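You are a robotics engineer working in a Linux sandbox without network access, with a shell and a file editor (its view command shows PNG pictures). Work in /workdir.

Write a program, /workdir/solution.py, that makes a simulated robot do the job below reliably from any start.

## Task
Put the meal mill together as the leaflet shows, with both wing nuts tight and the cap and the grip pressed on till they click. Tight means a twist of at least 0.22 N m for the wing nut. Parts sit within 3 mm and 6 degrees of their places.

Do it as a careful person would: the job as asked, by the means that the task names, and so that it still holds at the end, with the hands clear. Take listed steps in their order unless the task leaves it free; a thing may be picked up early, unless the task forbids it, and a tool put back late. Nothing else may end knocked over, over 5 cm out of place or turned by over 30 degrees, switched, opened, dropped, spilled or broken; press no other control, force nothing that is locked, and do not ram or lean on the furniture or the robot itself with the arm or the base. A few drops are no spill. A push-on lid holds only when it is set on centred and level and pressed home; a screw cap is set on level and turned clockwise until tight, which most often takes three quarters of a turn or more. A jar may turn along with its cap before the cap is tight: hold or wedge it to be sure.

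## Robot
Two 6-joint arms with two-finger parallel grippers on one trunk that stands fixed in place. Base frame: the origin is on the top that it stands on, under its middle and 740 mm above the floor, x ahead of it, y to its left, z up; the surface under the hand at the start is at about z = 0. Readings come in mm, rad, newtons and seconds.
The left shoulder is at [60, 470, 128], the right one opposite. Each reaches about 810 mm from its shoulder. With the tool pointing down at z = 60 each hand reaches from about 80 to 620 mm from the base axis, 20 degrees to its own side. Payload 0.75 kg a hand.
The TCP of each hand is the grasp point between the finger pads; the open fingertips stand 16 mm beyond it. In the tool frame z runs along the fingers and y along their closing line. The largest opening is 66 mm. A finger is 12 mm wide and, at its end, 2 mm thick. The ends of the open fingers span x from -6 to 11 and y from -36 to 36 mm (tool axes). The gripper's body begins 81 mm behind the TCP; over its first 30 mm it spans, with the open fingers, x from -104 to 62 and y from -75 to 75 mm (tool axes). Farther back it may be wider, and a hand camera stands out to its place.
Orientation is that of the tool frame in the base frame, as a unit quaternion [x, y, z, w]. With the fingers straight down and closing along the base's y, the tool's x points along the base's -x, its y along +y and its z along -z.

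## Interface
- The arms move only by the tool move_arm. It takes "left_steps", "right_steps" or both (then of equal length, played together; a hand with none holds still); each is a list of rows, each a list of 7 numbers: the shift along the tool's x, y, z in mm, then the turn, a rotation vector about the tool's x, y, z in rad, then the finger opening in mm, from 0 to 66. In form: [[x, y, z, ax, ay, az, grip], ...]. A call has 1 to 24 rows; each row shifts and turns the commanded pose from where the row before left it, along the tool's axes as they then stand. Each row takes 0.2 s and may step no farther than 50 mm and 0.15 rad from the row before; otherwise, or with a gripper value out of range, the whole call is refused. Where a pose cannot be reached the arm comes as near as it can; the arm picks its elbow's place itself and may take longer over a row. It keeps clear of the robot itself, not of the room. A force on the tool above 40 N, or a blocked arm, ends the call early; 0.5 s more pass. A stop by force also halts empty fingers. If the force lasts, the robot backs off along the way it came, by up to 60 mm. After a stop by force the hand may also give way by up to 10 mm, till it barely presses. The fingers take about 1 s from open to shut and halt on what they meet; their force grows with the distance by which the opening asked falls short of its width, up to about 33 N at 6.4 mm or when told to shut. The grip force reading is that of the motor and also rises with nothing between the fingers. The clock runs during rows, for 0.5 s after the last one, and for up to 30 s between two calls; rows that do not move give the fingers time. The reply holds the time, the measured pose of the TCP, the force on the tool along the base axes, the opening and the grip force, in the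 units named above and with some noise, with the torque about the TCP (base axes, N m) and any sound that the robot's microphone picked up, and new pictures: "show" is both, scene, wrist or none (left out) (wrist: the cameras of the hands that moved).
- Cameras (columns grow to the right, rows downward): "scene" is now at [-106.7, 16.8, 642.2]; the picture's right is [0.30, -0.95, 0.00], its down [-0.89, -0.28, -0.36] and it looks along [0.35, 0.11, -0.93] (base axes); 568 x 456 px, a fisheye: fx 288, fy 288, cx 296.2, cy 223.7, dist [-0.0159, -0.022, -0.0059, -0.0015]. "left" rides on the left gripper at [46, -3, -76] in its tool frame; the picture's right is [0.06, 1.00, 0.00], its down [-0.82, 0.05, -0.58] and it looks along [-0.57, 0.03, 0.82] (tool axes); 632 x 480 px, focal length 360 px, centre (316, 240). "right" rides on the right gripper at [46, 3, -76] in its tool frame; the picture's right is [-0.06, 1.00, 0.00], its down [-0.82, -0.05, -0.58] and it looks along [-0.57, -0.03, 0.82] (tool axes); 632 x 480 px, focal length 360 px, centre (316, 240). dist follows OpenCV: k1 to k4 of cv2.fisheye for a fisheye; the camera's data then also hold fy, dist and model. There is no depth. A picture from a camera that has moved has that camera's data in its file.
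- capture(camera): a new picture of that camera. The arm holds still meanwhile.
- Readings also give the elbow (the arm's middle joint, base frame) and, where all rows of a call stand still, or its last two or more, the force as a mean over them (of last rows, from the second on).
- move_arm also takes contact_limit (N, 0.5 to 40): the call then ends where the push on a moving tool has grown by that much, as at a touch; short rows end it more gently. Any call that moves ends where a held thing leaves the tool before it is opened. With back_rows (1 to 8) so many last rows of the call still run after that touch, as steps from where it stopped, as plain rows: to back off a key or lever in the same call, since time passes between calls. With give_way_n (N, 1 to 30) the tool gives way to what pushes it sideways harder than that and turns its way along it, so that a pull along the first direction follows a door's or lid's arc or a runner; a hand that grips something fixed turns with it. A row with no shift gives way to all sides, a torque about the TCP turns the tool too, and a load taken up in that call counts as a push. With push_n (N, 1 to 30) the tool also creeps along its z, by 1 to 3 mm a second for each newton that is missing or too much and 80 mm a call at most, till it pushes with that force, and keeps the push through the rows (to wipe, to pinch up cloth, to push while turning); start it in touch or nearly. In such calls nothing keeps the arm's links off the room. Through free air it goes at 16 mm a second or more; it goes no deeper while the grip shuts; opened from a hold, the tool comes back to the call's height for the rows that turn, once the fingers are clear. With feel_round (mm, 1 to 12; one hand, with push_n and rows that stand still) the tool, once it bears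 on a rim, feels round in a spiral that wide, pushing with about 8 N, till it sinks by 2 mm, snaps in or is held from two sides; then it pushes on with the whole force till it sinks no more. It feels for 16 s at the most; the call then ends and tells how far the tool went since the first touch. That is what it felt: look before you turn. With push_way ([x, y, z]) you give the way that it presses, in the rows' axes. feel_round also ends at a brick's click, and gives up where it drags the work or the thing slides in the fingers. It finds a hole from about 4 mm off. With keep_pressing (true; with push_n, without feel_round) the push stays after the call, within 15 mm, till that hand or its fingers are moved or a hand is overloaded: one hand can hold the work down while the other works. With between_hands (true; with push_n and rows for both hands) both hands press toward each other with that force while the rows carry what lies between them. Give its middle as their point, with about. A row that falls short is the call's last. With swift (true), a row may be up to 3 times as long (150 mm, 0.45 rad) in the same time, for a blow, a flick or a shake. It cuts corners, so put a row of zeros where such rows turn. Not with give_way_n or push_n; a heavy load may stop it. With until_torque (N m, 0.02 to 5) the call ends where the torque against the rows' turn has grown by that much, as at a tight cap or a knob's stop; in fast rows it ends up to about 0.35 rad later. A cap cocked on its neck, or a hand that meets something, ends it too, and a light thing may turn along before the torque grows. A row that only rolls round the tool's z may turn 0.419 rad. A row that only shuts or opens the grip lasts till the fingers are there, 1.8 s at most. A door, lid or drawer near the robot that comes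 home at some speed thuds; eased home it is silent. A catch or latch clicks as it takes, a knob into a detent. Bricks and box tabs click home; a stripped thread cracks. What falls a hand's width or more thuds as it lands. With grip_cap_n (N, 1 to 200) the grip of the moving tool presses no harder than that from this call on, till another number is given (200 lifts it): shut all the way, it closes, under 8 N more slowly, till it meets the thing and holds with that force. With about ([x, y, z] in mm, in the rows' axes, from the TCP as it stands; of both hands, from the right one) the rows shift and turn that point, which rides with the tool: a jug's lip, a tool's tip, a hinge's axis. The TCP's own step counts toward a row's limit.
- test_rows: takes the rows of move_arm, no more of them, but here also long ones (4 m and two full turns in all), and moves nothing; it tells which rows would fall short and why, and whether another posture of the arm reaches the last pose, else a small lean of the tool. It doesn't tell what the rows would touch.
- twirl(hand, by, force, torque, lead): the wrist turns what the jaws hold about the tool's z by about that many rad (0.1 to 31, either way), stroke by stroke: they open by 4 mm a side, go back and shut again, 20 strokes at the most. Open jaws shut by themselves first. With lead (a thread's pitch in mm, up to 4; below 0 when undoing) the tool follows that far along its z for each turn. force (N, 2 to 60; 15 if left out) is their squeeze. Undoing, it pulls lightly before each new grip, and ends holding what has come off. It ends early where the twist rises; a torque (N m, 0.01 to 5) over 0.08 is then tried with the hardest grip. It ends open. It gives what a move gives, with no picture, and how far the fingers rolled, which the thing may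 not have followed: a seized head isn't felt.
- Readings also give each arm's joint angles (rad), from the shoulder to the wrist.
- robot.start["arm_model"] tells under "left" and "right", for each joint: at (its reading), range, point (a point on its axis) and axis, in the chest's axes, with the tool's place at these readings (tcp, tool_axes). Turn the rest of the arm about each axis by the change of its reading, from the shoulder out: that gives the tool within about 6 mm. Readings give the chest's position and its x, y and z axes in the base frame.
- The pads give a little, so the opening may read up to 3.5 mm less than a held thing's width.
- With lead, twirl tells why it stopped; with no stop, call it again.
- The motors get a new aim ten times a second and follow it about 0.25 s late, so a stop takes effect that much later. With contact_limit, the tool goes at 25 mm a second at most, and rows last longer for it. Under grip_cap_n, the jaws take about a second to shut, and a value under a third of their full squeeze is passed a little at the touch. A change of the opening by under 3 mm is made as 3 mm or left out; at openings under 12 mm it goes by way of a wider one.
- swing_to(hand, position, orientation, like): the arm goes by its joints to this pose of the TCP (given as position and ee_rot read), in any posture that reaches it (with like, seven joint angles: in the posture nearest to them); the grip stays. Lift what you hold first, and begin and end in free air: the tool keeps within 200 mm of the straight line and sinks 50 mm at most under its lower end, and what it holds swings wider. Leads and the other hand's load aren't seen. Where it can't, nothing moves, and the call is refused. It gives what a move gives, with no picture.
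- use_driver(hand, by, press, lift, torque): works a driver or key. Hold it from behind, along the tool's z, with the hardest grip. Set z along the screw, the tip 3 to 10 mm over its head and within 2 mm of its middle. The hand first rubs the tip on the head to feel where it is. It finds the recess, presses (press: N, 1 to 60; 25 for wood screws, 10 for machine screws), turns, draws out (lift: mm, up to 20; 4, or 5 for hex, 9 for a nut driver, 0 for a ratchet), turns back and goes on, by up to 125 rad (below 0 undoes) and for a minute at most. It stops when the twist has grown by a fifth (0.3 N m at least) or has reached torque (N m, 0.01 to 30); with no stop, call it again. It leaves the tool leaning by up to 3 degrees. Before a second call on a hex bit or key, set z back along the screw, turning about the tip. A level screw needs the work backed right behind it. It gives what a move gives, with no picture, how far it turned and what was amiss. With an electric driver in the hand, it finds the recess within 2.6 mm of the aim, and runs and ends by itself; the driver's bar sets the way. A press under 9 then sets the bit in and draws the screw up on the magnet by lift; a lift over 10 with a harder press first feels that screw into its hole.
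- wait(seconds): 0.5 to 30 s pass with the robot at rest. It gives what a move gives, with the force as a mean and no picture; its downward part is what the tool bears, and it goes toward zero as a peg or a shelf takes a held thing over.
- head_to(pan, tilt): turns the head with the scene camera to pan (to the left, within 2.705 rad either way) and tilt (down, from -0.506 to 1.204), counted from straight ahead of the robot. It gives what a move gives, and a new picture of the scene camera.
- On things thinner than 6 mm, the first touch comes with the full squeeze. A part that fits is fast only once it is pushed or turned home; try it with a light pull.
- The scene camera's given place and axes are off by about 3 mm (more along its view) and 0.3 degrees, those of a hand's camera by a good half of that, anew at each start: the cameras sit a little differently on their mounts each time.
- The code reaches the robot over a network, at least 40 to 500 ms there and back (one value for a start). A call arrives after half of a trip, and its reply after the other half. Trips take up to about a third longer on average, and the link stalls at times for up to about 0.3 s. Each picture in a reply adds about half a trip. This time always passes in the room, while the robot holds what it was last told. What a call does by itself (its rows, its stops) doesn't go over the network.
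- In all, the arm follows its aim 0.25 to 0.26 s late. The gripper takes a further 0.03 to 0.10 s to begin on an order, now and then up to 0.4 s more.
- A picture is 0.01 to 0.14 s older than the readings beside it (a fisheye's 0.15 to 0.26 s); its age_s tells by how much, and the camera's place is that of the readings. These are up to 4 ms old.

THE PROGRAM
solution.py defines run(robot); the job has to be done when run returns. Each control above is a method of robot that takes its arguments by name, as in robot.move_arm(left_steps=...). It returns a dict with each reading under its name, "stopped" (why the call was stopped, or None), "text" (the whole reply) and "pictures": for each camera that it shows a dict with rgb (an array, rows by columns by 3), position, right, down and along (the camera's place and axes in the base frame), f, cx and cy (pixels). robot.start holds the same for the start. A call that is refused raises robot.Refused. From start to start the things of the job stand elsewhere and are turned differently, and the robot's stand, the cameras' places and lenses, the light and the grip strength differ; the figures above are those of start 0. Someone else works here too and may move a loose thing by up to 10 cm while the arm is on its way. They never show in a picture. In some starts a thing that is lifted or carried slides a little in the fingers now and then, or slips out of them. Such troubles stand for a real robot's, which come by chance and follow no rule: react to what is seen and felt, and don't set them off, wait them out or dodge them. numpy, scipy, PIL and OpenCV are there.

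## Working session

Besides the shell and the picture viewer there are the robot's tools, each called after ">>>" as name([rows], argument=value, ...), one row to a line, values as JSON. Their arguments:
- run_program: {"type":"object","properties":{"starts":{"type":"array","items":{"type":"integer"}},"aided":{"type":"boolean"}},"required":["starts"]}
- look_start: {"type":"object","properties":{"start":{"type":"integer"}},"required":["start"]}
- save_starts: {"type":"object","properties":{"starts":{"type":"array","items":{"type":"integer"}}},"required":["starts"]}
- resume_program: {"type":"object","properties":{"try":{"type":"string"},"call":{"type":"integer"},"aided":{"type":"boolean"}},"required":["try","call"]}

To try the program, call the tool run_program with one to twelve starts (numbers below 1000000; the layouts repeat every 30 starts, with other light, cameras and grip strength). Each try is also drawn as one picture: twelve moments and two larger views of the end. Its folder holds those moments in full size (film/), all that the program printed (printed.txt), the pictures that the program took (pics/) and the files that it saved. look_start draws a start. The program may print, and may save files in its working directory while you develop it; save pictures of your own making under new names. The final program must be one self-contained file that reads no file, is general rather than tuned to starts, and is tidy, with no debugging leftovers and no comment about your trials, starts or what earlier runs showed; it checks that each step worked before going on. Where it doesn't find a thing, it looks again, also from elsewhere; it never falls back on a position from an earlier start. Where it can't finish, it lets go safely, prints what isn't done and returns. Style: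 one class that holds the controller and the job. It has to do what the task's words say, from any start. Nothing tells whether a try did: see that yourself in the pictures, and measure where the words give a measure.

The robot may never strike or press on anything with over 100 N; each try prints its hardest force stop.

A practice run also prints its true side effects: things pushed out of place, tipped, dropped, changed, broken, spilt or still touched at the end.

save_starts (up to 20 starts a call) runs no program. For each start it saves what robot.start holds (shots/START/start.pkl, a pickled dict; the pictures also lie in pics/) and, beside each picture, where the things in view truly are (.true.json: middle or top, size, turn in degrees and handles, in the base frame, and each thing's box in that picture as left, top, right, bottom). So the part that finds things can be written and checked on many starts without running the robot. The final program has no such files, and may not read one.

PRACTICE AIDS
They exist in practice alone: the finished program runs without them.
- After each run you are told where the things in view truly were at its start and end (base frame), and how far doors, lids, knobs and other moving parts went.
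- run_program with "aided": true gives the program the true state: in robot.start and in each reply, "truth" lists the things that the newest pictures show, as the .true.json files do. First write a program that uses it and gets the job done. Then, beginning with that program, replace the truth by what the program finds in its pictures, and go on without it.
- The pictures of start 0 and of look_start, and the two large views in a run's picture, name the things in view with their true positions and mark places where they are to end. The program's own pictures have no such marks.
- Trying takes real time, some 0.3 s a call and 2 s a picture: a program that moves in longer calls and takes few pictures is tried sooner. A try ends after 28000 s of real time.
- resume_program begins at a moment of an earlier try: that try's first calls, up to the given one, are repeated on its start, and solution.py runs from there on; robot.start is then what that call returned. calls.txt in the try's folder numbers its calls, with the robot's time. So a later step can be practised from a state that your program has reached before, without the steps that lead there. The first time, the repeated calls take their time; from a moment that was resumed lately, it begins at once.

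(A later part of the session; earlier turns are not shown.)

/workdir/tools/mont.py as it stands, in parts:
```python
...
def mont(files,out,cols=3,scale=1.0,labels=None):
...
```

```bash
cd /workdir && cat tools/cal1.py tools/cal2.py tools/mont.py tools/crop.py tools/tab.py solution.py; cat runs/008_start2/printed.txt | head -20; ls runs/008_start2; ls start0/pics; python tools/tab.py | head -80
```

```text
from mill1 import *
d=pickle.load(open('mill_d.pkl','rb'));m=make(NS(**d))
for run in sys.argv[1:]:
    L=pickle.load(open(f'runs/{run}/log.pkl','rb'));out=[]
    for r in L[1:]:
        if 'M' not in r: continue
        h=r['hand'];v=view(r['pictures'][h]);C=inv(readT(r,h))@v.T
        fm=[facing(fingers(66,2),inv(C))]
        T,s=slide(v,m,inv(v.T)@r['M'],fm,55)
        T,q,n=fit(v,m,T,fm,reaches=(14,10,7,5,3,2,2),sig=(30,30,30,.2,.2,.2))
        out.append(dict(h=h,q=readq(r,h),qc=ik(h,r['cmd']),T=T,C=C,M=r['M'],inl=q,n=n,camT=v.T,read=readT(r,h)))
    print(run,[round(float(o['inl']),2) for o in out])
    pickle.dump(out,open(f'runs/{run}/cal.pkl','wb'))
import sys; sys.path[:0]=['/workdir','/workdir/tools']
from vis1 import *
from scipy.optimize import least_squares
def load(h,q):
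    T,P,A=chain(h,q);pts=[(0.8,P[1]*.3+P[2]*.7,2),(0.75,P[2]*.45+P[3]*.55,3),(0.8,placed(T,np.array([-10,0,-110.])),6)]
    return np.array([sum(np.cross(p-P[j],[0,0,-9.81e-3*w])@A[j] for w,p,n in pts if j<n) for j in range(6)])
def run(O,terms):
    sz=dict(off=6,flex=6,cam=6,base=6,gain=6,lash=6,fric=6)
    def unpack(x):
        M=frame(rz(x[2]/100),[x[0],x[1],0]);o=3;A={}
        for h in SIDE:
            A[h]={k:np.zeros(6) for k in sz}
            for k in terms: A[h][k]=x[o:o+6];o+=6
        return M,A
    tau=[load(o['h'],o['q']) for o in O]
    sc=np.array([1,1,1,1e-3,1e-3,1e-3])
    def res(x):
        M,A=unpack(x);r=[]
        for o,t in zip(O,tau):
            a=A[o['h']];q=o['q']+1e-3*(a['off']+a['flex']*t+a['gain']*o['q']+a['lash']*np.tanh(t/0.05)+a['fric']*np.tanh((o['qc']-o['q'])/0.003))
            S=frame(None,shoulder(o['h']))
            Tt=S@nudge(a['base']*sc)@inv(S)@fk(o['h'],q);Tm=M@inv(o['T'])@inv(o['C']@nudge(a['cam']*sc))
            r.append(np.r_[Tt[:3,3]-Tm[:3,3],rotvec(Tt@inv(Tm))*200])
        return np.r_[np.ravel(r),x[3:]*0.02]
    x0=np.r_[O[0]['M'][:2,3],0,np.zeros(12*len(terms))]
    s=least_squares(res,x0,loss='soft_l1');M,A=unpack(s.x);r=s.fun[:6*len(O)].reshape(-1,6)
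    print(terms,'M',s.x[:3],O[0]['M'][:2,3])
    for h in SIDE:
        k=np.array([o['h']==h for o in O]);print('  ',h,'rms',np.sqrt((r[k]**2).mean(0))*[1,1,1,.286,.286,.286],' '.join('%s%s'%(t,np.round(A[h][t],1)) for t in terms))
if __name__=='__main__':
  for name in sys.argv[1:]:
    O=[o for o in pickle.load(open(f'runs/{name}/cal.pkl','rb')) if o['inl']>0.45 and o['n']>400];print(name,len(O))
    for terms in (['off','cam'],['off','flex','cam'],['off','flex','cam','base']): run(O,terms)
import sys,cv2,numpy as np
def mont(files,out,cols=3,scale=1.0,labels=None):
    ims=[cv2.imread(f) if isinstance(f,str) else f for f in files]
    ims=[cv2.resize(i,None,fx=scale,fy=scale,interpolation=cv2.INTER_CUBIC if scale>1 else cv2.INTER_AREA) for i in ims]
    h=max(i.shape[0] for i in ims);w=max(i.shape[1] for i in ims)
    rows=(len(ims)+cols-1)//cols
    M=np.zeros((rows*h,cols*w,3),np.uint8)
    for k,i in enumerate(ims):
        if i.ndim==2: i=cv2.cvtColor(i,cv2.COLOR_GRAY2BGR)
        i=i.copy()
        lab=labels[k] if labels else (files[k][-28:] if isinstance(files[k],str) else str(k))
        cv2.putText(i,lab,(3,12),cv2.FONT_HERSHEY_SIMPLEX,0.45,(0,255,255),1)
        M[k//cols*h:k//cols*h+i.shape[0],k%cols*w:k%cols*w+i.shape[1]]=i
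    cv2.imwrite(out,M)
if __name__=='__main__':
    mont(sys.argv[4:],sys.argv[1],int(sys.argv[2]),float(sys.argv[3]))
import sys,cv2,numpy as np
sys.path.insert(0,'/workdir/tools')
from mont import mont
def crop(f,x,y,w,h,s=4,flip=True,gain=1.0):
    im=cv2.imread(f) if isinstance(f,str) else f
    if flip: im=im[::-1,::-1]
    c=im[max(y,0):y+h,max(x,0):x+w].astype(np.float32)
    c=255*(c/255)**(1/gain)
    return cv2.resize(c,None,fx=s,fy=s,interpolation=cv2.INTER_LANCZOS4).clip(0,255).astype(np.uint8)
import json,collections,pickle
D=collections.defaultdict(list)
for s in range(30):
    seen={}
    for c in ('scene','left','right'):
        for t in json.load(open(f'shots/{s}/pics/000_{c}.true.json'))['things']:
            seen[(t['name'],tuple(t.get('centre',t.get('top',[]))))]=t
    for (n,c),t in seen.items(): D[n].append((s,t))
for n,l in D.items():
    print(n,len(l),set(tuple(t['size']) for s,t in l), set(k for s,t in l for k in t))
    print('  '+'; '.join('%d:%d,%d,%d y%d t%d'%(s,*t['centre'],t['yaw'],t['tilt']) for s,t in l))
import sys,os
sys.path[:0]=['/workdir','/workdir/tools']
from lib1 import *
def run(robot):
    b=B(robot);b.verbose=False
    h='right';rng=np.random.default_rng(1)
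    T0=frame(down(50,30),[320,-60,260])
    b.go(h,T0)
    def rows(Ts,tag,T,hold=0):
        R=[];c=b.cmd[h]
        for t in Ts:
            D=inv(c)@t;R.append([*map(float,D[:3,3]),*map(float,rotvec(D)),66]);c=t
        R+=[[0]*6+[66]]*hold
        b.dump();b.last=robot.move_arm(right_steps=R);b.cmd[h]=c;b.rec(tag=tag,cmd=T,hand=h)
    up=lambda T,z:frame(None,[0,0,z])@T
    for k in range(12): rows([T0],'still',T0)
    for k in range(12): rows([up(T0,15)]*3+[up(T0,z) for z in(12,9,6,3,0)],'same',T0)
    def rnd(): return frame(None,rng.normal(size=3)*2)@T0@frame(expm(rng.normal(size=3)*0.01))
    for k in range(16):
        T=rnd();rows([up(T,15)]*3+[up(T,z) for z in(12,9,6,3,0)],'slow',T)
    for k in range(16):
        T=rnd();rows([up(T,15)]*3+[T],'jump',T)
    for k in range(16):
        T=rnd();q=ik(h,T);a=np.array([1,1,1,1,1,1.])*0.03
        rows([fk(h,q+a)]*3+[T],'jjump',T)
    for k in range(16):
        T=rnd();q=ik(h,T);a=np.array([1,1,1,1,1,1.])*0.03
        rows([fk(h,q+a)]*3+[fk(h,q+a*f) for f in(.8,.6,.4,.2,0)],'jslow',T)
    for k in range(16):
        T=rnd();q=ik(h,T);a=np.array([1,1.3,-1.1,.6,.6,.8])*0.016
        rows([fk(h,q+a*f*(-1)**i) for i,f in enumerate(np.linspace(1,0.1,14))]+[T],'dither',T)
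    for k in range(16):
        T=rnd();q=ik(h,T);a=np.array([1,1.3,-1.1,.6,.6,.8])*0.016
        rows([fk(h,q+a*f*(-1)**i) for i,f in enumerate(np.linspace(1,0.1,10)) for _ in(0,1)]+[T],'dither2',T)
    b.dump()
UNREACHABLE right [189.64 -14.93 290.21] None
cal.pkl
calls.txt
film
film.png
log.pkl
pics
printed.txt
solution.py
000_left.json
000_left.png
000_right.json
000_right.png
000_scene.json
000_scene.png
meal pan 30 {(58.0, 120.0, 34.0)} {'box', 'yaw', 'centre', 'tilt', 'size', 'foot_top_z', 'name'}
  0:182,-166,17 y-11 t0; 1:342,-71,17 y-130 t0; 2:374,-295,17 y5 t0; 3:226,-148,17 y110 t0; 4:478,-108,17 y-116 t0; 5:377,-481,17 y-36 t0; 6:485,2,17 y89 t0; 7:351,-448,17 y119 t0; 8:183,-186,17 y170 t0; 9:191,-247,17 y26 t0; 10:169,67,17 y2 t0; 11:195,-156,17 y5 t0; 12:175,-96,17 y80 t0; 13:221,-137,17 y151 t0; 14:167,11,17 y93 t0; 15:204,-87,17 y80 t0; 16:365,-468,17 y116 t0; 17:139,-33,17 y3 t0; 18:380,-139,17 y-69 t0; 19:215,-222,17 y-179 t0; 20:548,30,17 y70 t0; 21:346,-299,17 y168 t0; 22:293,-60,17 y4 t0; 23:310,-218,17 y-82 t0; 24:327,-305,17 y-8 t0; 25:305,-429,17 y23 t0; 26:239,-185,17 y67 t0; 27:320,-343,17 y80 t0; 28:393,-352,17 y-16 t0; 29:186,-215,17 y-106 t0
mill shaft 30 {(16.0, 16.0, 196.0)} {'box', 'yaw', 'centre', 'tilt', 'size', 'foot_top_z', 'name'}
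  0:110,101,104 y-65 t0; 1:283,270,104 y-93 t0; 2:153,100,104 y-91 t0; 3:136,152,104 y-90 t0; 4:267,189,104 y-90 t0; 5:153,145,104 y-91 t0; 6:165,141,104 y-100 t0; 7:247,181,104 y-85 t0; 8:117,-1,104 y-100 t0; 9:274,200,104 y-98 t0; 10:291,261,104 y-98 t0; 11:254,182,104 y-99 t0; 12:277,181,104 y-96 t0; 13:255,280,104 y-68 t0; 14:275,176,104 y-98 t0; 15:231,296,104 y-81 t0; 16:283,198,104 y-78 t0; 17:248,177,104 y-94 t0; 18:166,269,104 y-94 t0; 19:165,-8,104 y-83 t0; 20:157,138,104 y-85 t0; 21:136,28,104 y-108 t0; 22:169,331,104 y-81 t0; 23:309,194,104 y-113 t0; 24:249,188,104 y-100 t0; 25:190,210,104 y-108 t0; 26:272,227,104 y-73 t0; 27:243,257,104 y-87 t0; 28:261,196,104 y-73 t0; 29:153,134,104 y-117 t0
cone burr 30 {(41.0, 41.0, 34.0)} {'box', 'yaw', 'centre', 'tilt', 'size', 'foot_top_z', 'name'}
  0:290,-228,17 y63 t0; 1:222,-114,17 y-14 t0; 2:289,-160,17 y64 t0; 3:345,-500,17 y81 t0; 4:122,-75,17 y-115 t0; 5:130,-198,17 y-18 t0; 6:147,-264,17 y27 t0; 7:572,-131,17 y-121 t0; 8:253,-457,17 y110 t0; 9:224,-57,17 y-111 t0; 10:307,-179,17 y49 t0; 11:77,-217,17 y-111 t0; 12:444,-122,17 y-51 t0; 13:444,59,17 y110 t0; 14:199,-203,17 y113 t0; 15:358,-172,17 y92 t0; 16:312,-233,17 y-59 t0; 17:320,-169,17 y90 t0; 18:150,-87,17 y174 t0; 19:216,-467,17 y-167 t0; 20:224,-207,17 y-129 t0; 21:147,-582,17 y67 t0; 22:216,76,17 y91 t0; 23:200,48,17 y-118 t0; 24:150,-55,17 y57 t0; 25:122,8,17 y84 t0; 26:467,-57,17 y-4 t0; 27:223,-78,17 y174 t0; 28:214,-97,17 y73 t0; 29:126,-88,17 y116 t0
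ring burr 30 {(58.0, 72.0, 28.0)} {'box', 'yaw', 'centre', 'tilt', 'size', 'foot_top_z', 'name'}
  0:52,-144,14 y-121 t0; 1:179,-284,14 y22 t0; 2:281,-493,14 y-116 t0; 3:323,-324,14 y166 t0; 4:225,-378,14 y-57 t0; 5:218,-415,14 y64 t0; 6:223,-451,14 y-164 t0; 7:44,-226,14 y92 t0; 8:392,-542,14 y-140 t0; 9:241,-399,14 y76 t0; 10:406,-309,14 y30 t0; 11:277,-428,14 y165 t0; 12:155,-259,14 y-102 t0; 13:89,-261,14 y-173 t0; 14:195,-323,14 y105 t0; 15:169,59,14 y176 t0; 16:177,-197,14 y-79 t0; 17:57,-275,14 y-167 t0; 18:257,-405,14 y-93 t0; 19:311,-400,14 y-111 t0; 20:290,-325,14 y-23 t0; 21:105,-329,14 y67 t0; 22:202,-183,14 y-62 t0; 23:141,-43,14 y148 t0; 24:467,-443,14 y-173 t0; 25:121,-209,14 y-161 t0; 26:210,-54,14 y11 t0; 27:192,-330,14 y33 t0; 28:276,-327,14 y-124 t0; 29:259,-470,14 y-52 t0
feed worm 30 {(23.0, 23.0, 32.0)} {'box', 'yaw', 'centre', 'tilt', 'size', 'foot_top_z', 'name'}
  0:246,-434,16 y166 t0; 1:82,-4,16 y54 t0; 2:178,-109,16 y-47 t0; 3:430,-148,16 y77 t0; 4:225,-6,16 y-83 t0; 5:532,-208,16 y155 t0; 6:155,-96,16 y154 t0; 7:322,-223,16 y33 t0; 8:228,-290,16 y-133 t0; 9:117,-113,16 y163 t0; 10:172,-305,16 y-73 t0; 11:196,-23,16 y-75 t0; 12:318,-177,16 y25 t0; 13:187,-368,16 y-160 t0; 14:348,-169,16 y25 t0; 15:242,-190,16 y-128 t0; 16:360,-322,16 y134 t0; 17:219,-265,16 y163 t0; 18:449,129,16 y-39 t0; 19:393,-243,16 y101 t0; 20:385,-140,16 y-1 t0; 21:161,-160,16 y-82 t0; 22:317,48,16 y63 t0; 23:353,-394,16 y-97 t0; 24:91,-150,16 y-32 t0; 25:233,-265,16 y-137 t0; 26:40,-274,16 y-99 t0; 27:226,-227,16 y35 t0; 28:243,-497,16 y110 t0; 29:-6,-341,16 y-34 t0
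hopper 30 {(176.0, 116.0, 66.0)} {'box', 'yaw', 'centre', 'tilt', 'size', 'foot_top_z', 'name'}
  0:395,190,33 y-90 t0; 1:395,290,33 y-90 t0; 2:381,141,33 y96 t0; 3:382,220,33 y-90 t0; 4:401,211,33 y-84 t0; 5:396,183,33 y-90 t0; 6:343,144,33 y98 t0; 7:394,208,33 y-87 t0; 8:421,54,33 y91 t0; 9:416,196,33 y-90 t0; 10:550,90,33 y111 t0; 11:577,-52,33 y10 t0; 12:406,211,33 y-77 t0; 13:419,265,33 y-100 t0; 14:415,191,33 y-102 t0; 15:412,300,33 y-78 t0; 16:421,107,33 y89 t0; 17:533,1,33 y124 t0; 18:395,304,33 y-83 t0; 19:382,68,33 y92 t0; 20:410,236,33 y-94 t0; 21:411,63,33 y-89 t0; 22:578,156,33 y-98 t0; 23:538,-38,33 y-2 t0; 24:399,227,33 y-89 t0; 25:372,227,33 y92 t0; 26:410,229,33 y88 t0; 27:401,223,33 y-88 t0; 28:408,187,33 y-96 t0; 29:473,-48,33 y62 t0
spacer 58 {(18.0, 18.0, 20.0)} {'box', 'yaw', 'centre', 'tilt', 'size', 'foot_top_z', 'name'}
  0:325,68,10 y69 t0; 0:267,361,22 y140 t0; 1:170,330,10 y-174 t0; 2:156,371,10 y125 t0; 2:148,-46,10 y133 t0; 3:384,68,10 y-108 t0; 3:207,421,10 y-46 t0; 4:186,219,10 y-103 t0; 4:280,232,8 y-173 t90; 5:279,413,10 y-15 t0; 5:184,259,10 y150 t0; 6:362,12,10 y158 t0; 6:86,39,10 y99 t0; 7:215,14,10 y123 t0; 7:228,-26,10 y-47 t0; 8:166,297,10 y34 t0; 8:457,260,10 y-16 t0; 9:295,418,10 y-156 t0; 9:184,391,10 y-148 t0; 10:209,509,10 y61 t0; 10:413,412,10 y72 t0; 11:132,204,10 y4 t0; 11:241,31,10 y49 t0; 12:155,165,10 y-100 t0; 12:424,14,10 y25 t0; 13:162,387,10 y41 t0; 13:166,255,10 y75 t0; 14:339,379,10 y-50 t0; 14:150,145,10 y17 t0; 15:150,178,10 y-160 t0; 15:277,179,10 y62 t0; 16:273,426,10 y93 t0; 16:305,377,10 y48 t0; 17:414,326,10 y-90 t0; 17:319,310,10 y-8 t0; 18:268,319,8 y-148 t90; 18:434,430,10 y23 t0; 19:112,202,10 y-132 t0; 20:452,415,10 y-67 t0; 20:164,231,10 y122 t0; 21:406,291,10 y-172 t0; 21:167,289,10 y0 t0; 22:453,565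,10 y54 t0; 22:310,423,10 y-125 t0; 23:270,71,10 y51 t0; 23:386,413,10 y-167 t0; 24:282,227,8 y-165 t90; 24:152,286,10 y36 t0; 25:241,436,10 y106 t0; 25:278,470,10 y-35 t0; 26:145,100,10 y-18 t0; 26:191,449,10 y63 t0; 27:208,373,8 y-97 t90; 27:191,129,10 y-100 t0; 28:235,363,22 y-22 t0; 28:164,187,10 y-111 t0; 29:337,124,10 y173 t0; 29:273,275,10 y-43 t0
bridge 30 {(180.0, 28.0, 10.0)} {'box', 'yaw', 'centre', 'tilt', 'size', 'foot_top_z', 'name'}
  0:547,-212,17 y-71 t0; 1:486,-116,17 y-107 t0; 2:460,-250,17 y-90 t0; 3:414,-319,17 y-89 t0; 4:369,-258,17 y-128 t0; 5:451,-249,17 y-101 t0; 6:278,-278,17 y-128 t0; 7:448,-247,17 y-72 t0; 8:346,-347,17 y-116 t0; 9:517,-223,17 y-128 t0; 10:481,-127,17 y-92 t0; 11:393,-228,17 y-103 t0; 12:427,-287,17 y-78 t0; 13:522,-163,17 y-53 t0; 14:435,-241,17 y-109 t0; 15:452,-75,17 y-94 t0; 16:449,-204,17 y-94 t0; 17:533,-241,17 y-112 t0; 18:574,-27,17 y-64 t0; 19:521,-257,17 y-102 t0; 20:480,-123,17 y-113 t0; 21:538,-250,17 y-63 t0; 22:474,-59,17 y-82 t0; 23:441,-292,17 y-64 t0; 24:411,-252,17 y-93 t0; 25:439,-229,17 y-113 t0; 26:500,-195,17 y-101 t0; 27:443,-117,17 y-103 t0; 28:578,-209,17 y-129 t0; 29:415,-276,17 y-91 t0
bush 30 {(24.0, 24.0, 22.0)} {'box', 'yaw', 'centre', 'tilt', 'size', 'foot_top_z', 'name'}
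  0:209,371,23 y-16 t0; 1:229,495,11 y125 t0; 2:483,75,11 y11 t0; 3:175,-20,11 y93 t0; 4:541,-22,11 y10 t0; 5:463,-107,11 y133 t0; 6:247,373,11 y-97 t0; 7:454,-86,11 y7 t180; 8:228,301,11 y75 t0; 9:291,75,11 y127 t0; 10:162,259,11 y19 t0; 11:168,325,11 y91 t0; 12:172,272,23 y-57 t0; 13:532,52,11 y-67 t0; 14:218,149,11 y64 t0; 15:177,128,11 y106 t0; 16:448,337,11 y-64 t0; 17:343,191,11 y117 t0; 18:182,350,11 y-149 t0; 19:420,-101,11 y127 t0; 20:198,-63,11 y29 t0; 21:211,-234,11 y-49 t0; 22:226,285,11 y159 t0; 23:157,297,11 y122 t0; 24:514,-6,11 y-111 t0; 25:85,283,11 y173 t0; 26:237,70,11 y-112 t0; 27:142,211,11 y-117 t0; 28:158,83,11 y-78 t0; 29:98,277,11 y-126 t0
setting ring 30 {(32.0, 32.0, 14.0)} {'box', 'yaw', 'centre', 'tilt', 'size', 'foot_top_z', 'name'}
  0:350,-308,7 y-178 t0; 1:267,-203,7 y20 t0; 2:526,-74,7 y142 t0; 3:232,-307,7 y91 t0; 4:163,-191,7 y84 t0; 5:302,-245,7 y63 t0; 6:375,-536,7 y102 t0; 7:158,-224,7 y70 t0; 8:70,-265,7 y120 t0; 9:463,-345,7 y-45 t0; 10:173,-113,7 y41 t0; 11:242,-257,7 y2 t0; 12:31,-306,7 y93 t0; 13:450,-321,7 y50 t0; 14:282,-190,7 y106 t0; 15:433,-397,7 y49 t0; 16:211,-273,7 y108 t0; 17:229,-326,7 y-83 t0; 18:70,-224,7 y-149 t0; 19:514,-385,7 y110 t0; 20:212,-407,7 y-176 t0; 21:653,-330,7 y34 t0; 22:126,100,7 y-106 t0; 23:191,-209,7 y-144 t0; 24:255,-176,7 y65 t0; 25:36,-233,7 y37 t0; 26:459,-402,7 y-59 t0; 27:563,-268,7 y-106 t0; 28:454,-154,7 y-74 t0; 29:302,-239,7 y-73 t0
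crank 30 {(133.0, 24.0, 45.0)} {'box', 'yaw', 'centre', 'tilt', 'size', 'foot_top_z', 'name'}
  0:522,-38,23 y129 t0; 1:517,127,23 y13 t0; 2:520,-275,23 y87 t0; 3:558,51,23 y162 t0; 4:206,-282,23 y-172 t0; 5:607,-118,23 y-120 t0; 6:561,-246,23 y-31 t0; 7:485,3,23 y90 t0; 8:529,-280,23 y-103 t0; 9:327,-197,23 y-143 t0; 10:395,-173,23 y66 t0; 11:540,-241,23 y-123 t0; 12:297,-265,23 y148 t0; 13:329,-138,23 y-88 t0; 14:493,-44,23 y45 t0; 15:161,-329,23 y179 t0; 16:194,20,23 y112 t0; 17:437,-334,23 y-105 t0; 18:184,102,23 y172 t0; 19:310,-543,23 y-58 t0; 20:252,-124,23 y-166 t0; 21:424,-460,23 y-65 t0; 22:407,355,23 y47 t0; 23:179,-338,23 y157 t0; 24:482,-76,23 y12 t0; 25:263,-171,23 y-38 t0; 26:363,-178,23 y65 t0; 27:506,49,23 y-2 t0; 28:307,-225,23 y-7 t0; 29:347,-353,23 y82 t0
wing nut 60 {(38.0, 16.0, 21.0)} {'box', 'yaw', 'centre', 'tilt', 'size', 'foot_top_z', 'name'}
  0:158,282,8 y-94 t90; 0:356,435,8 y10 t90; 1:425,453,8 y120 t90; 1:203,157,8 y18 t90; 2:243,-10,8 y158 t90; 2:446,353,8 y113 t90; 3:209,45,8 y112 t90; 3:438,53,8 y145 t90; 4:180,151,8 y-99 t90; 4:192,378,8 y23 t90; 5:300,369,8 y5 t90; 5:231,31,8 y-139 t90; 6:136,338,8 y-68 t90; 6:296,337,8 y-74 t90; 7:236,400,8 y12 t90; 7:177,59,8 y-88 t90; 8:452,181,8 y10 t90; 8:162,71,10 y-140 t76; 9:133,251,20 y-48 t90; 9:178,46,8 y165 t90; 10:452,305,8 y-153 t90; 10:247,107,8 y-82 t90; 11:194,415,8 y137 t90; 11:453,376,8 y109 t90; 12:245,371,8 y14 t90; 12:183,-6,8 y-108 t90; 13:455,488,8 y13 t90; 13:273,83,16 y-63 t90; 14:347,328,8 y28 t90; 14:148,335,8 y-155 t90; 15:159,338,8 y97 t90; 15:224,512,8 y41 t90; 16:285,81,8 y175 t90; 16:379,382,8 y-90 t90; 17:434,165,8 y155 t90; 17:170,355,8 y-149 t90; 18:275,449,8 y89 t86; 18:385,531,8 y92 t90; 19:124,277,8 y-79 t90; 19:352,268,8 y-112 t90; 20:308,341,10 y-67 t79; 20:184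,405,8 y102 t90; 21:154,222,8 y36 t90; 21:455,231,8 y140 t90; 22:304,590,8 y-134 t90; 22:390,450,8 y83 t90; 23:450,115,8 y77 t90; 23:382,253,8 y-86 t90; 24:270,402,8 y-60 t90; 24:145,150,8 y3 t90; 25:179,86,8 y-16 t90; 25:89,85,8 y38 t90; 26:227,270,8 y176 t90; 26:149,370,8 y109 t90; 27:441,356,8 y146 t90; 27:396,438,8 y-176 t90; 28:272,29,16 y2 t90; 28:156,238,8 y121 t90; 29:405,110,8 y-11 t90; 29:412,311,8 y-119 t90
crank grip 30 {(31.0, 31.0, 60.0)} {'box', 'yaw', 'centre', 'tilt', 'size', 'foot_top_z', 'name'}
  0:335,342,15 y-82 t87; 1:245,544,15 y21 t87; 2:375,278,15 y19 t87; 3:313,402,15 y50 t87; 4:418,379,15 y-28 t87; 5:373,383,15 y-156 t87; 6:365,298,15 y41 t87; 7:96,168,15 y36 t87; 8:337,215,15 y-54 t87; 9:378,352,15 y68 t87; 10:432,494,15 y115 t87; 11:375,273,15 y132 t87; 12:340,369,15 y-101 t87; 13:386,480,15 y-90 t87; 14:148,204,15 y-169 t87; 15:377,505,15 y110 t87; 16:139,291,15 y-10 t87; 17:161,259,15 y109 t87; 18:233,514,15 y-145 t87; 19:450,207,15 y11 t87; 20:327,484,15 y70 t87; 21:310,318,15 y103 t87; 22:108,608,15 y-164 t87; 23:222,414,15 y-144 t87; 24:448,82,15 y-67 t87; 25:393,386,15 y-124 t87; 26:426,404,15 y69 t87; 27:69,298,15 y126 t87; 28:457,-22,15 y-83 t87; 29:385,255,15 y-178 t87
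shaft cap 28 {(20.0, 20.0, 20.0)} {'box', 'yaw', 'centre', 'tilt', 'size', 'foot_top_z', 'name'}
  0:152,-295,10 y66 t0; 1:183,83,10 y90 t0; 2:279,-353,10 y19 t0; 3:498,-51,10 y146 t0; 4:465,-334,10 y113 t0; 5:150,-66,10 y115 t0; 6:539,-173,10 y71 t0; 7:283,-169,10 y-99 t0; 8:239,-393,10 y81 t0; 9:365,-310,10 y-138 t0; 10:290,-291,10 y70 t0; 11:325,-360,10 y-4 t0; 12:527,-231,10 y95 t0; 13:303,-290,10 y49 t0; 14:371,-402,10 y-139 t0; 16:512,-197,10 y29 t0; 17:364,-315,10 y-73 t0; 18:76,-8,10 y17 t0; 19:204,-323,10 y52 t0; 20:358,-243,10 y-64 t0; 21:242,-512,10 y-48 t0; 23:503,-145,10 y-105 t0; 24:550,-266,10 y-171 t0; 25:450,-16,10 y-50 t0; 26:235,-316,10 y-21 t0; 27:253,-170,10 y163 t0; 28:144,-270,10 y-103 t0; 29:488,-302,10 y-131 t0
peg board 2 {(100.0, 100.0, 20.0)} {'yaw', 'centre', 'tilt', 'size', 'foot_top_z', 'name'}
  1:255,400,10 y-90 t0; 22:255,500,10 y-90 t0
shaft block 1 {(110.0, 70.0, 26.0)} {'yaw', 'centre', 'tilt', 'size', 'foot_top_z', 'name'}
  15:236,267,13 y-81 t0
bridge rest 1 {(102.0, 56.0, 12.0)} {'box', 'yaw', 'centre', 'tilt', 'size', 'foot_top_z', 'name'}
  19:521,-257,6 y-102 t0
```

View /workdir/start0/pics/000_scene.png

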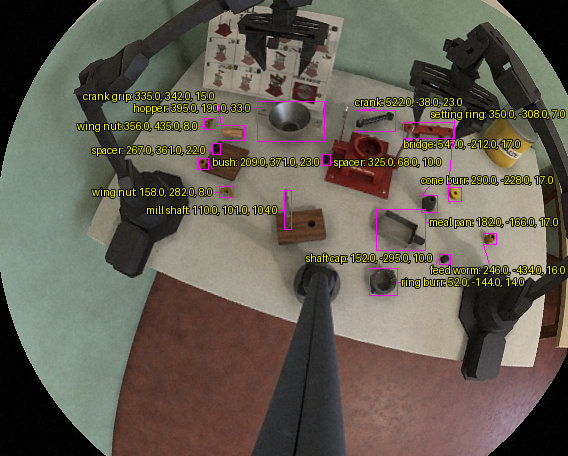

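```bash
cd /workdir && ls view runs/00[3-6]*/ runs/005_start2/pics | head -150; cat runs/005_start2/solution.py
```

```text
runs/003_start2/:
pics

runs/004_start2/:
calls.txt
film
film.png
pics
printed.txt
solution.py

runs/005_start2/:
calls.txt
film
film.png
log.pkl
pics
printed.txt
solution.py

runs/005_start2/pics:
000_left.json
000_left.png
000_right.json
000_right.png
000_scene.json
000_scene.png
003_right.json
003_right.png
005_right.json
005_right.png
006_right.json
006_right.png
010_right.json
010_right.png
011_right.json
011_right.png
012_right.json
012_right.png
016_right.json
016_right.png
017_right.json
017_right.png
018_right.json
018_right.png
022_right.json
022_right.png
023_right.json
023_right.png
027_right.json
027_right.png
028_right.json
028_right.png
030_right.json
030_right.png
033_right.json
033_right.png
035_right.json
035_right.png
036_right.json
036_right.png
040_right.json
040_right.png
041_right.json
041_right.png
042_right.json
042_right.png
047_left.json
047_left.png
049_left.json
049_left.png
053_left.json
053_left.png
054_left.json
054_left.png
055_left.json
055_left.png
059_left.json
059_left.png
060_left.json
060_left.png
064_left.json
064_left.png
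065_left.json
065_left.png
067_left.json
067_left.png
071_left.json
071_left.png
072_left.json
072_left.png
073_left.json
073_left.png
074_left.json
074_left.png
076_left.json
076_left.png

runs/006_start2/:
calls.txt
film
film.png
log.pkl
pics
printed.txt
solution.py

view:
a.png
b.png
import sys,os
sys.path.insert(0,'/workdir')
from lib0 import *
def run(robot):
    b=B(robot)
    def see(h,t,views,up=200):
        for d,yaw,el in views:
            p,R=camview(h,t,d,yaw,el)
            if np.linalg.norm(p[:2]-b.cmd[h][0][:2])>90:
                b.go(h,[*b.cmd[h][0][:2],up]); b.go(h,[*p[:2],up],R)
            b.go(h,p,R,show='wrist',hold=1)
    V=lambda y,d=130:[(d,y,85),(d,y,55),(d+10,y,35)]
    see('right',(281,-493,14),V(0,140),140)
    see('right',(279,-353,10),V(20,120),140)
    see('right',(374,-295,17),V(20,160),140)
    see('right',(460,-250,17),V(10,170)[:2],140)
    see('right',(520,-275,17),V(10,150),140)
    see('right',(289,-160,17),V(50,130),140)
    see('right',(178,-109,16),V(70,125),140)
    b.go('right',[200,-250,300],down(50))
    see('left',(156,371,10),V(-50,120)[:2],140)
    see('left',(375,278,15),V(-30,130),140)
    see('left',(446,353,8),V(-30,120)[:2],140)
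    see('left',(255,300,15),V(-30,150),140)
    for z in (190,130,70):
        see('left',(153,100,z),[(135,-75,35)],250)
    see('left',(153,100,195),[(125,-75,55),(125,-75,70)],250)
    b.go('left',[250,250,300],down(-50))
    dump(b)
```

```bash
cd /workdir && python -c "
import sys,glob;sys.path.insert(0,'tools')
from mont import mont
import cv2
fs=sorted(glob.glob('runs/005_start2/pics/0*_right.png'))[1:]
ims=[cv2.imread(f)[::-1,::-1][60:400,120:520].copy() for f in fs]
mont(ims,'view/a.png',5,1.0,[f[-13:] for f in fs])
fs=sorted(glob.glob('runs/005_start2/pics/0*_left.png'))[1:]
ims=[cv2.imread(f)[::-1,::-1][60:400,120:520].copy() for f in fs]
mont(ims,'view/b.png',5,1.0,[f[-13:] for f in fs])
"
```

```text
(no output)
```

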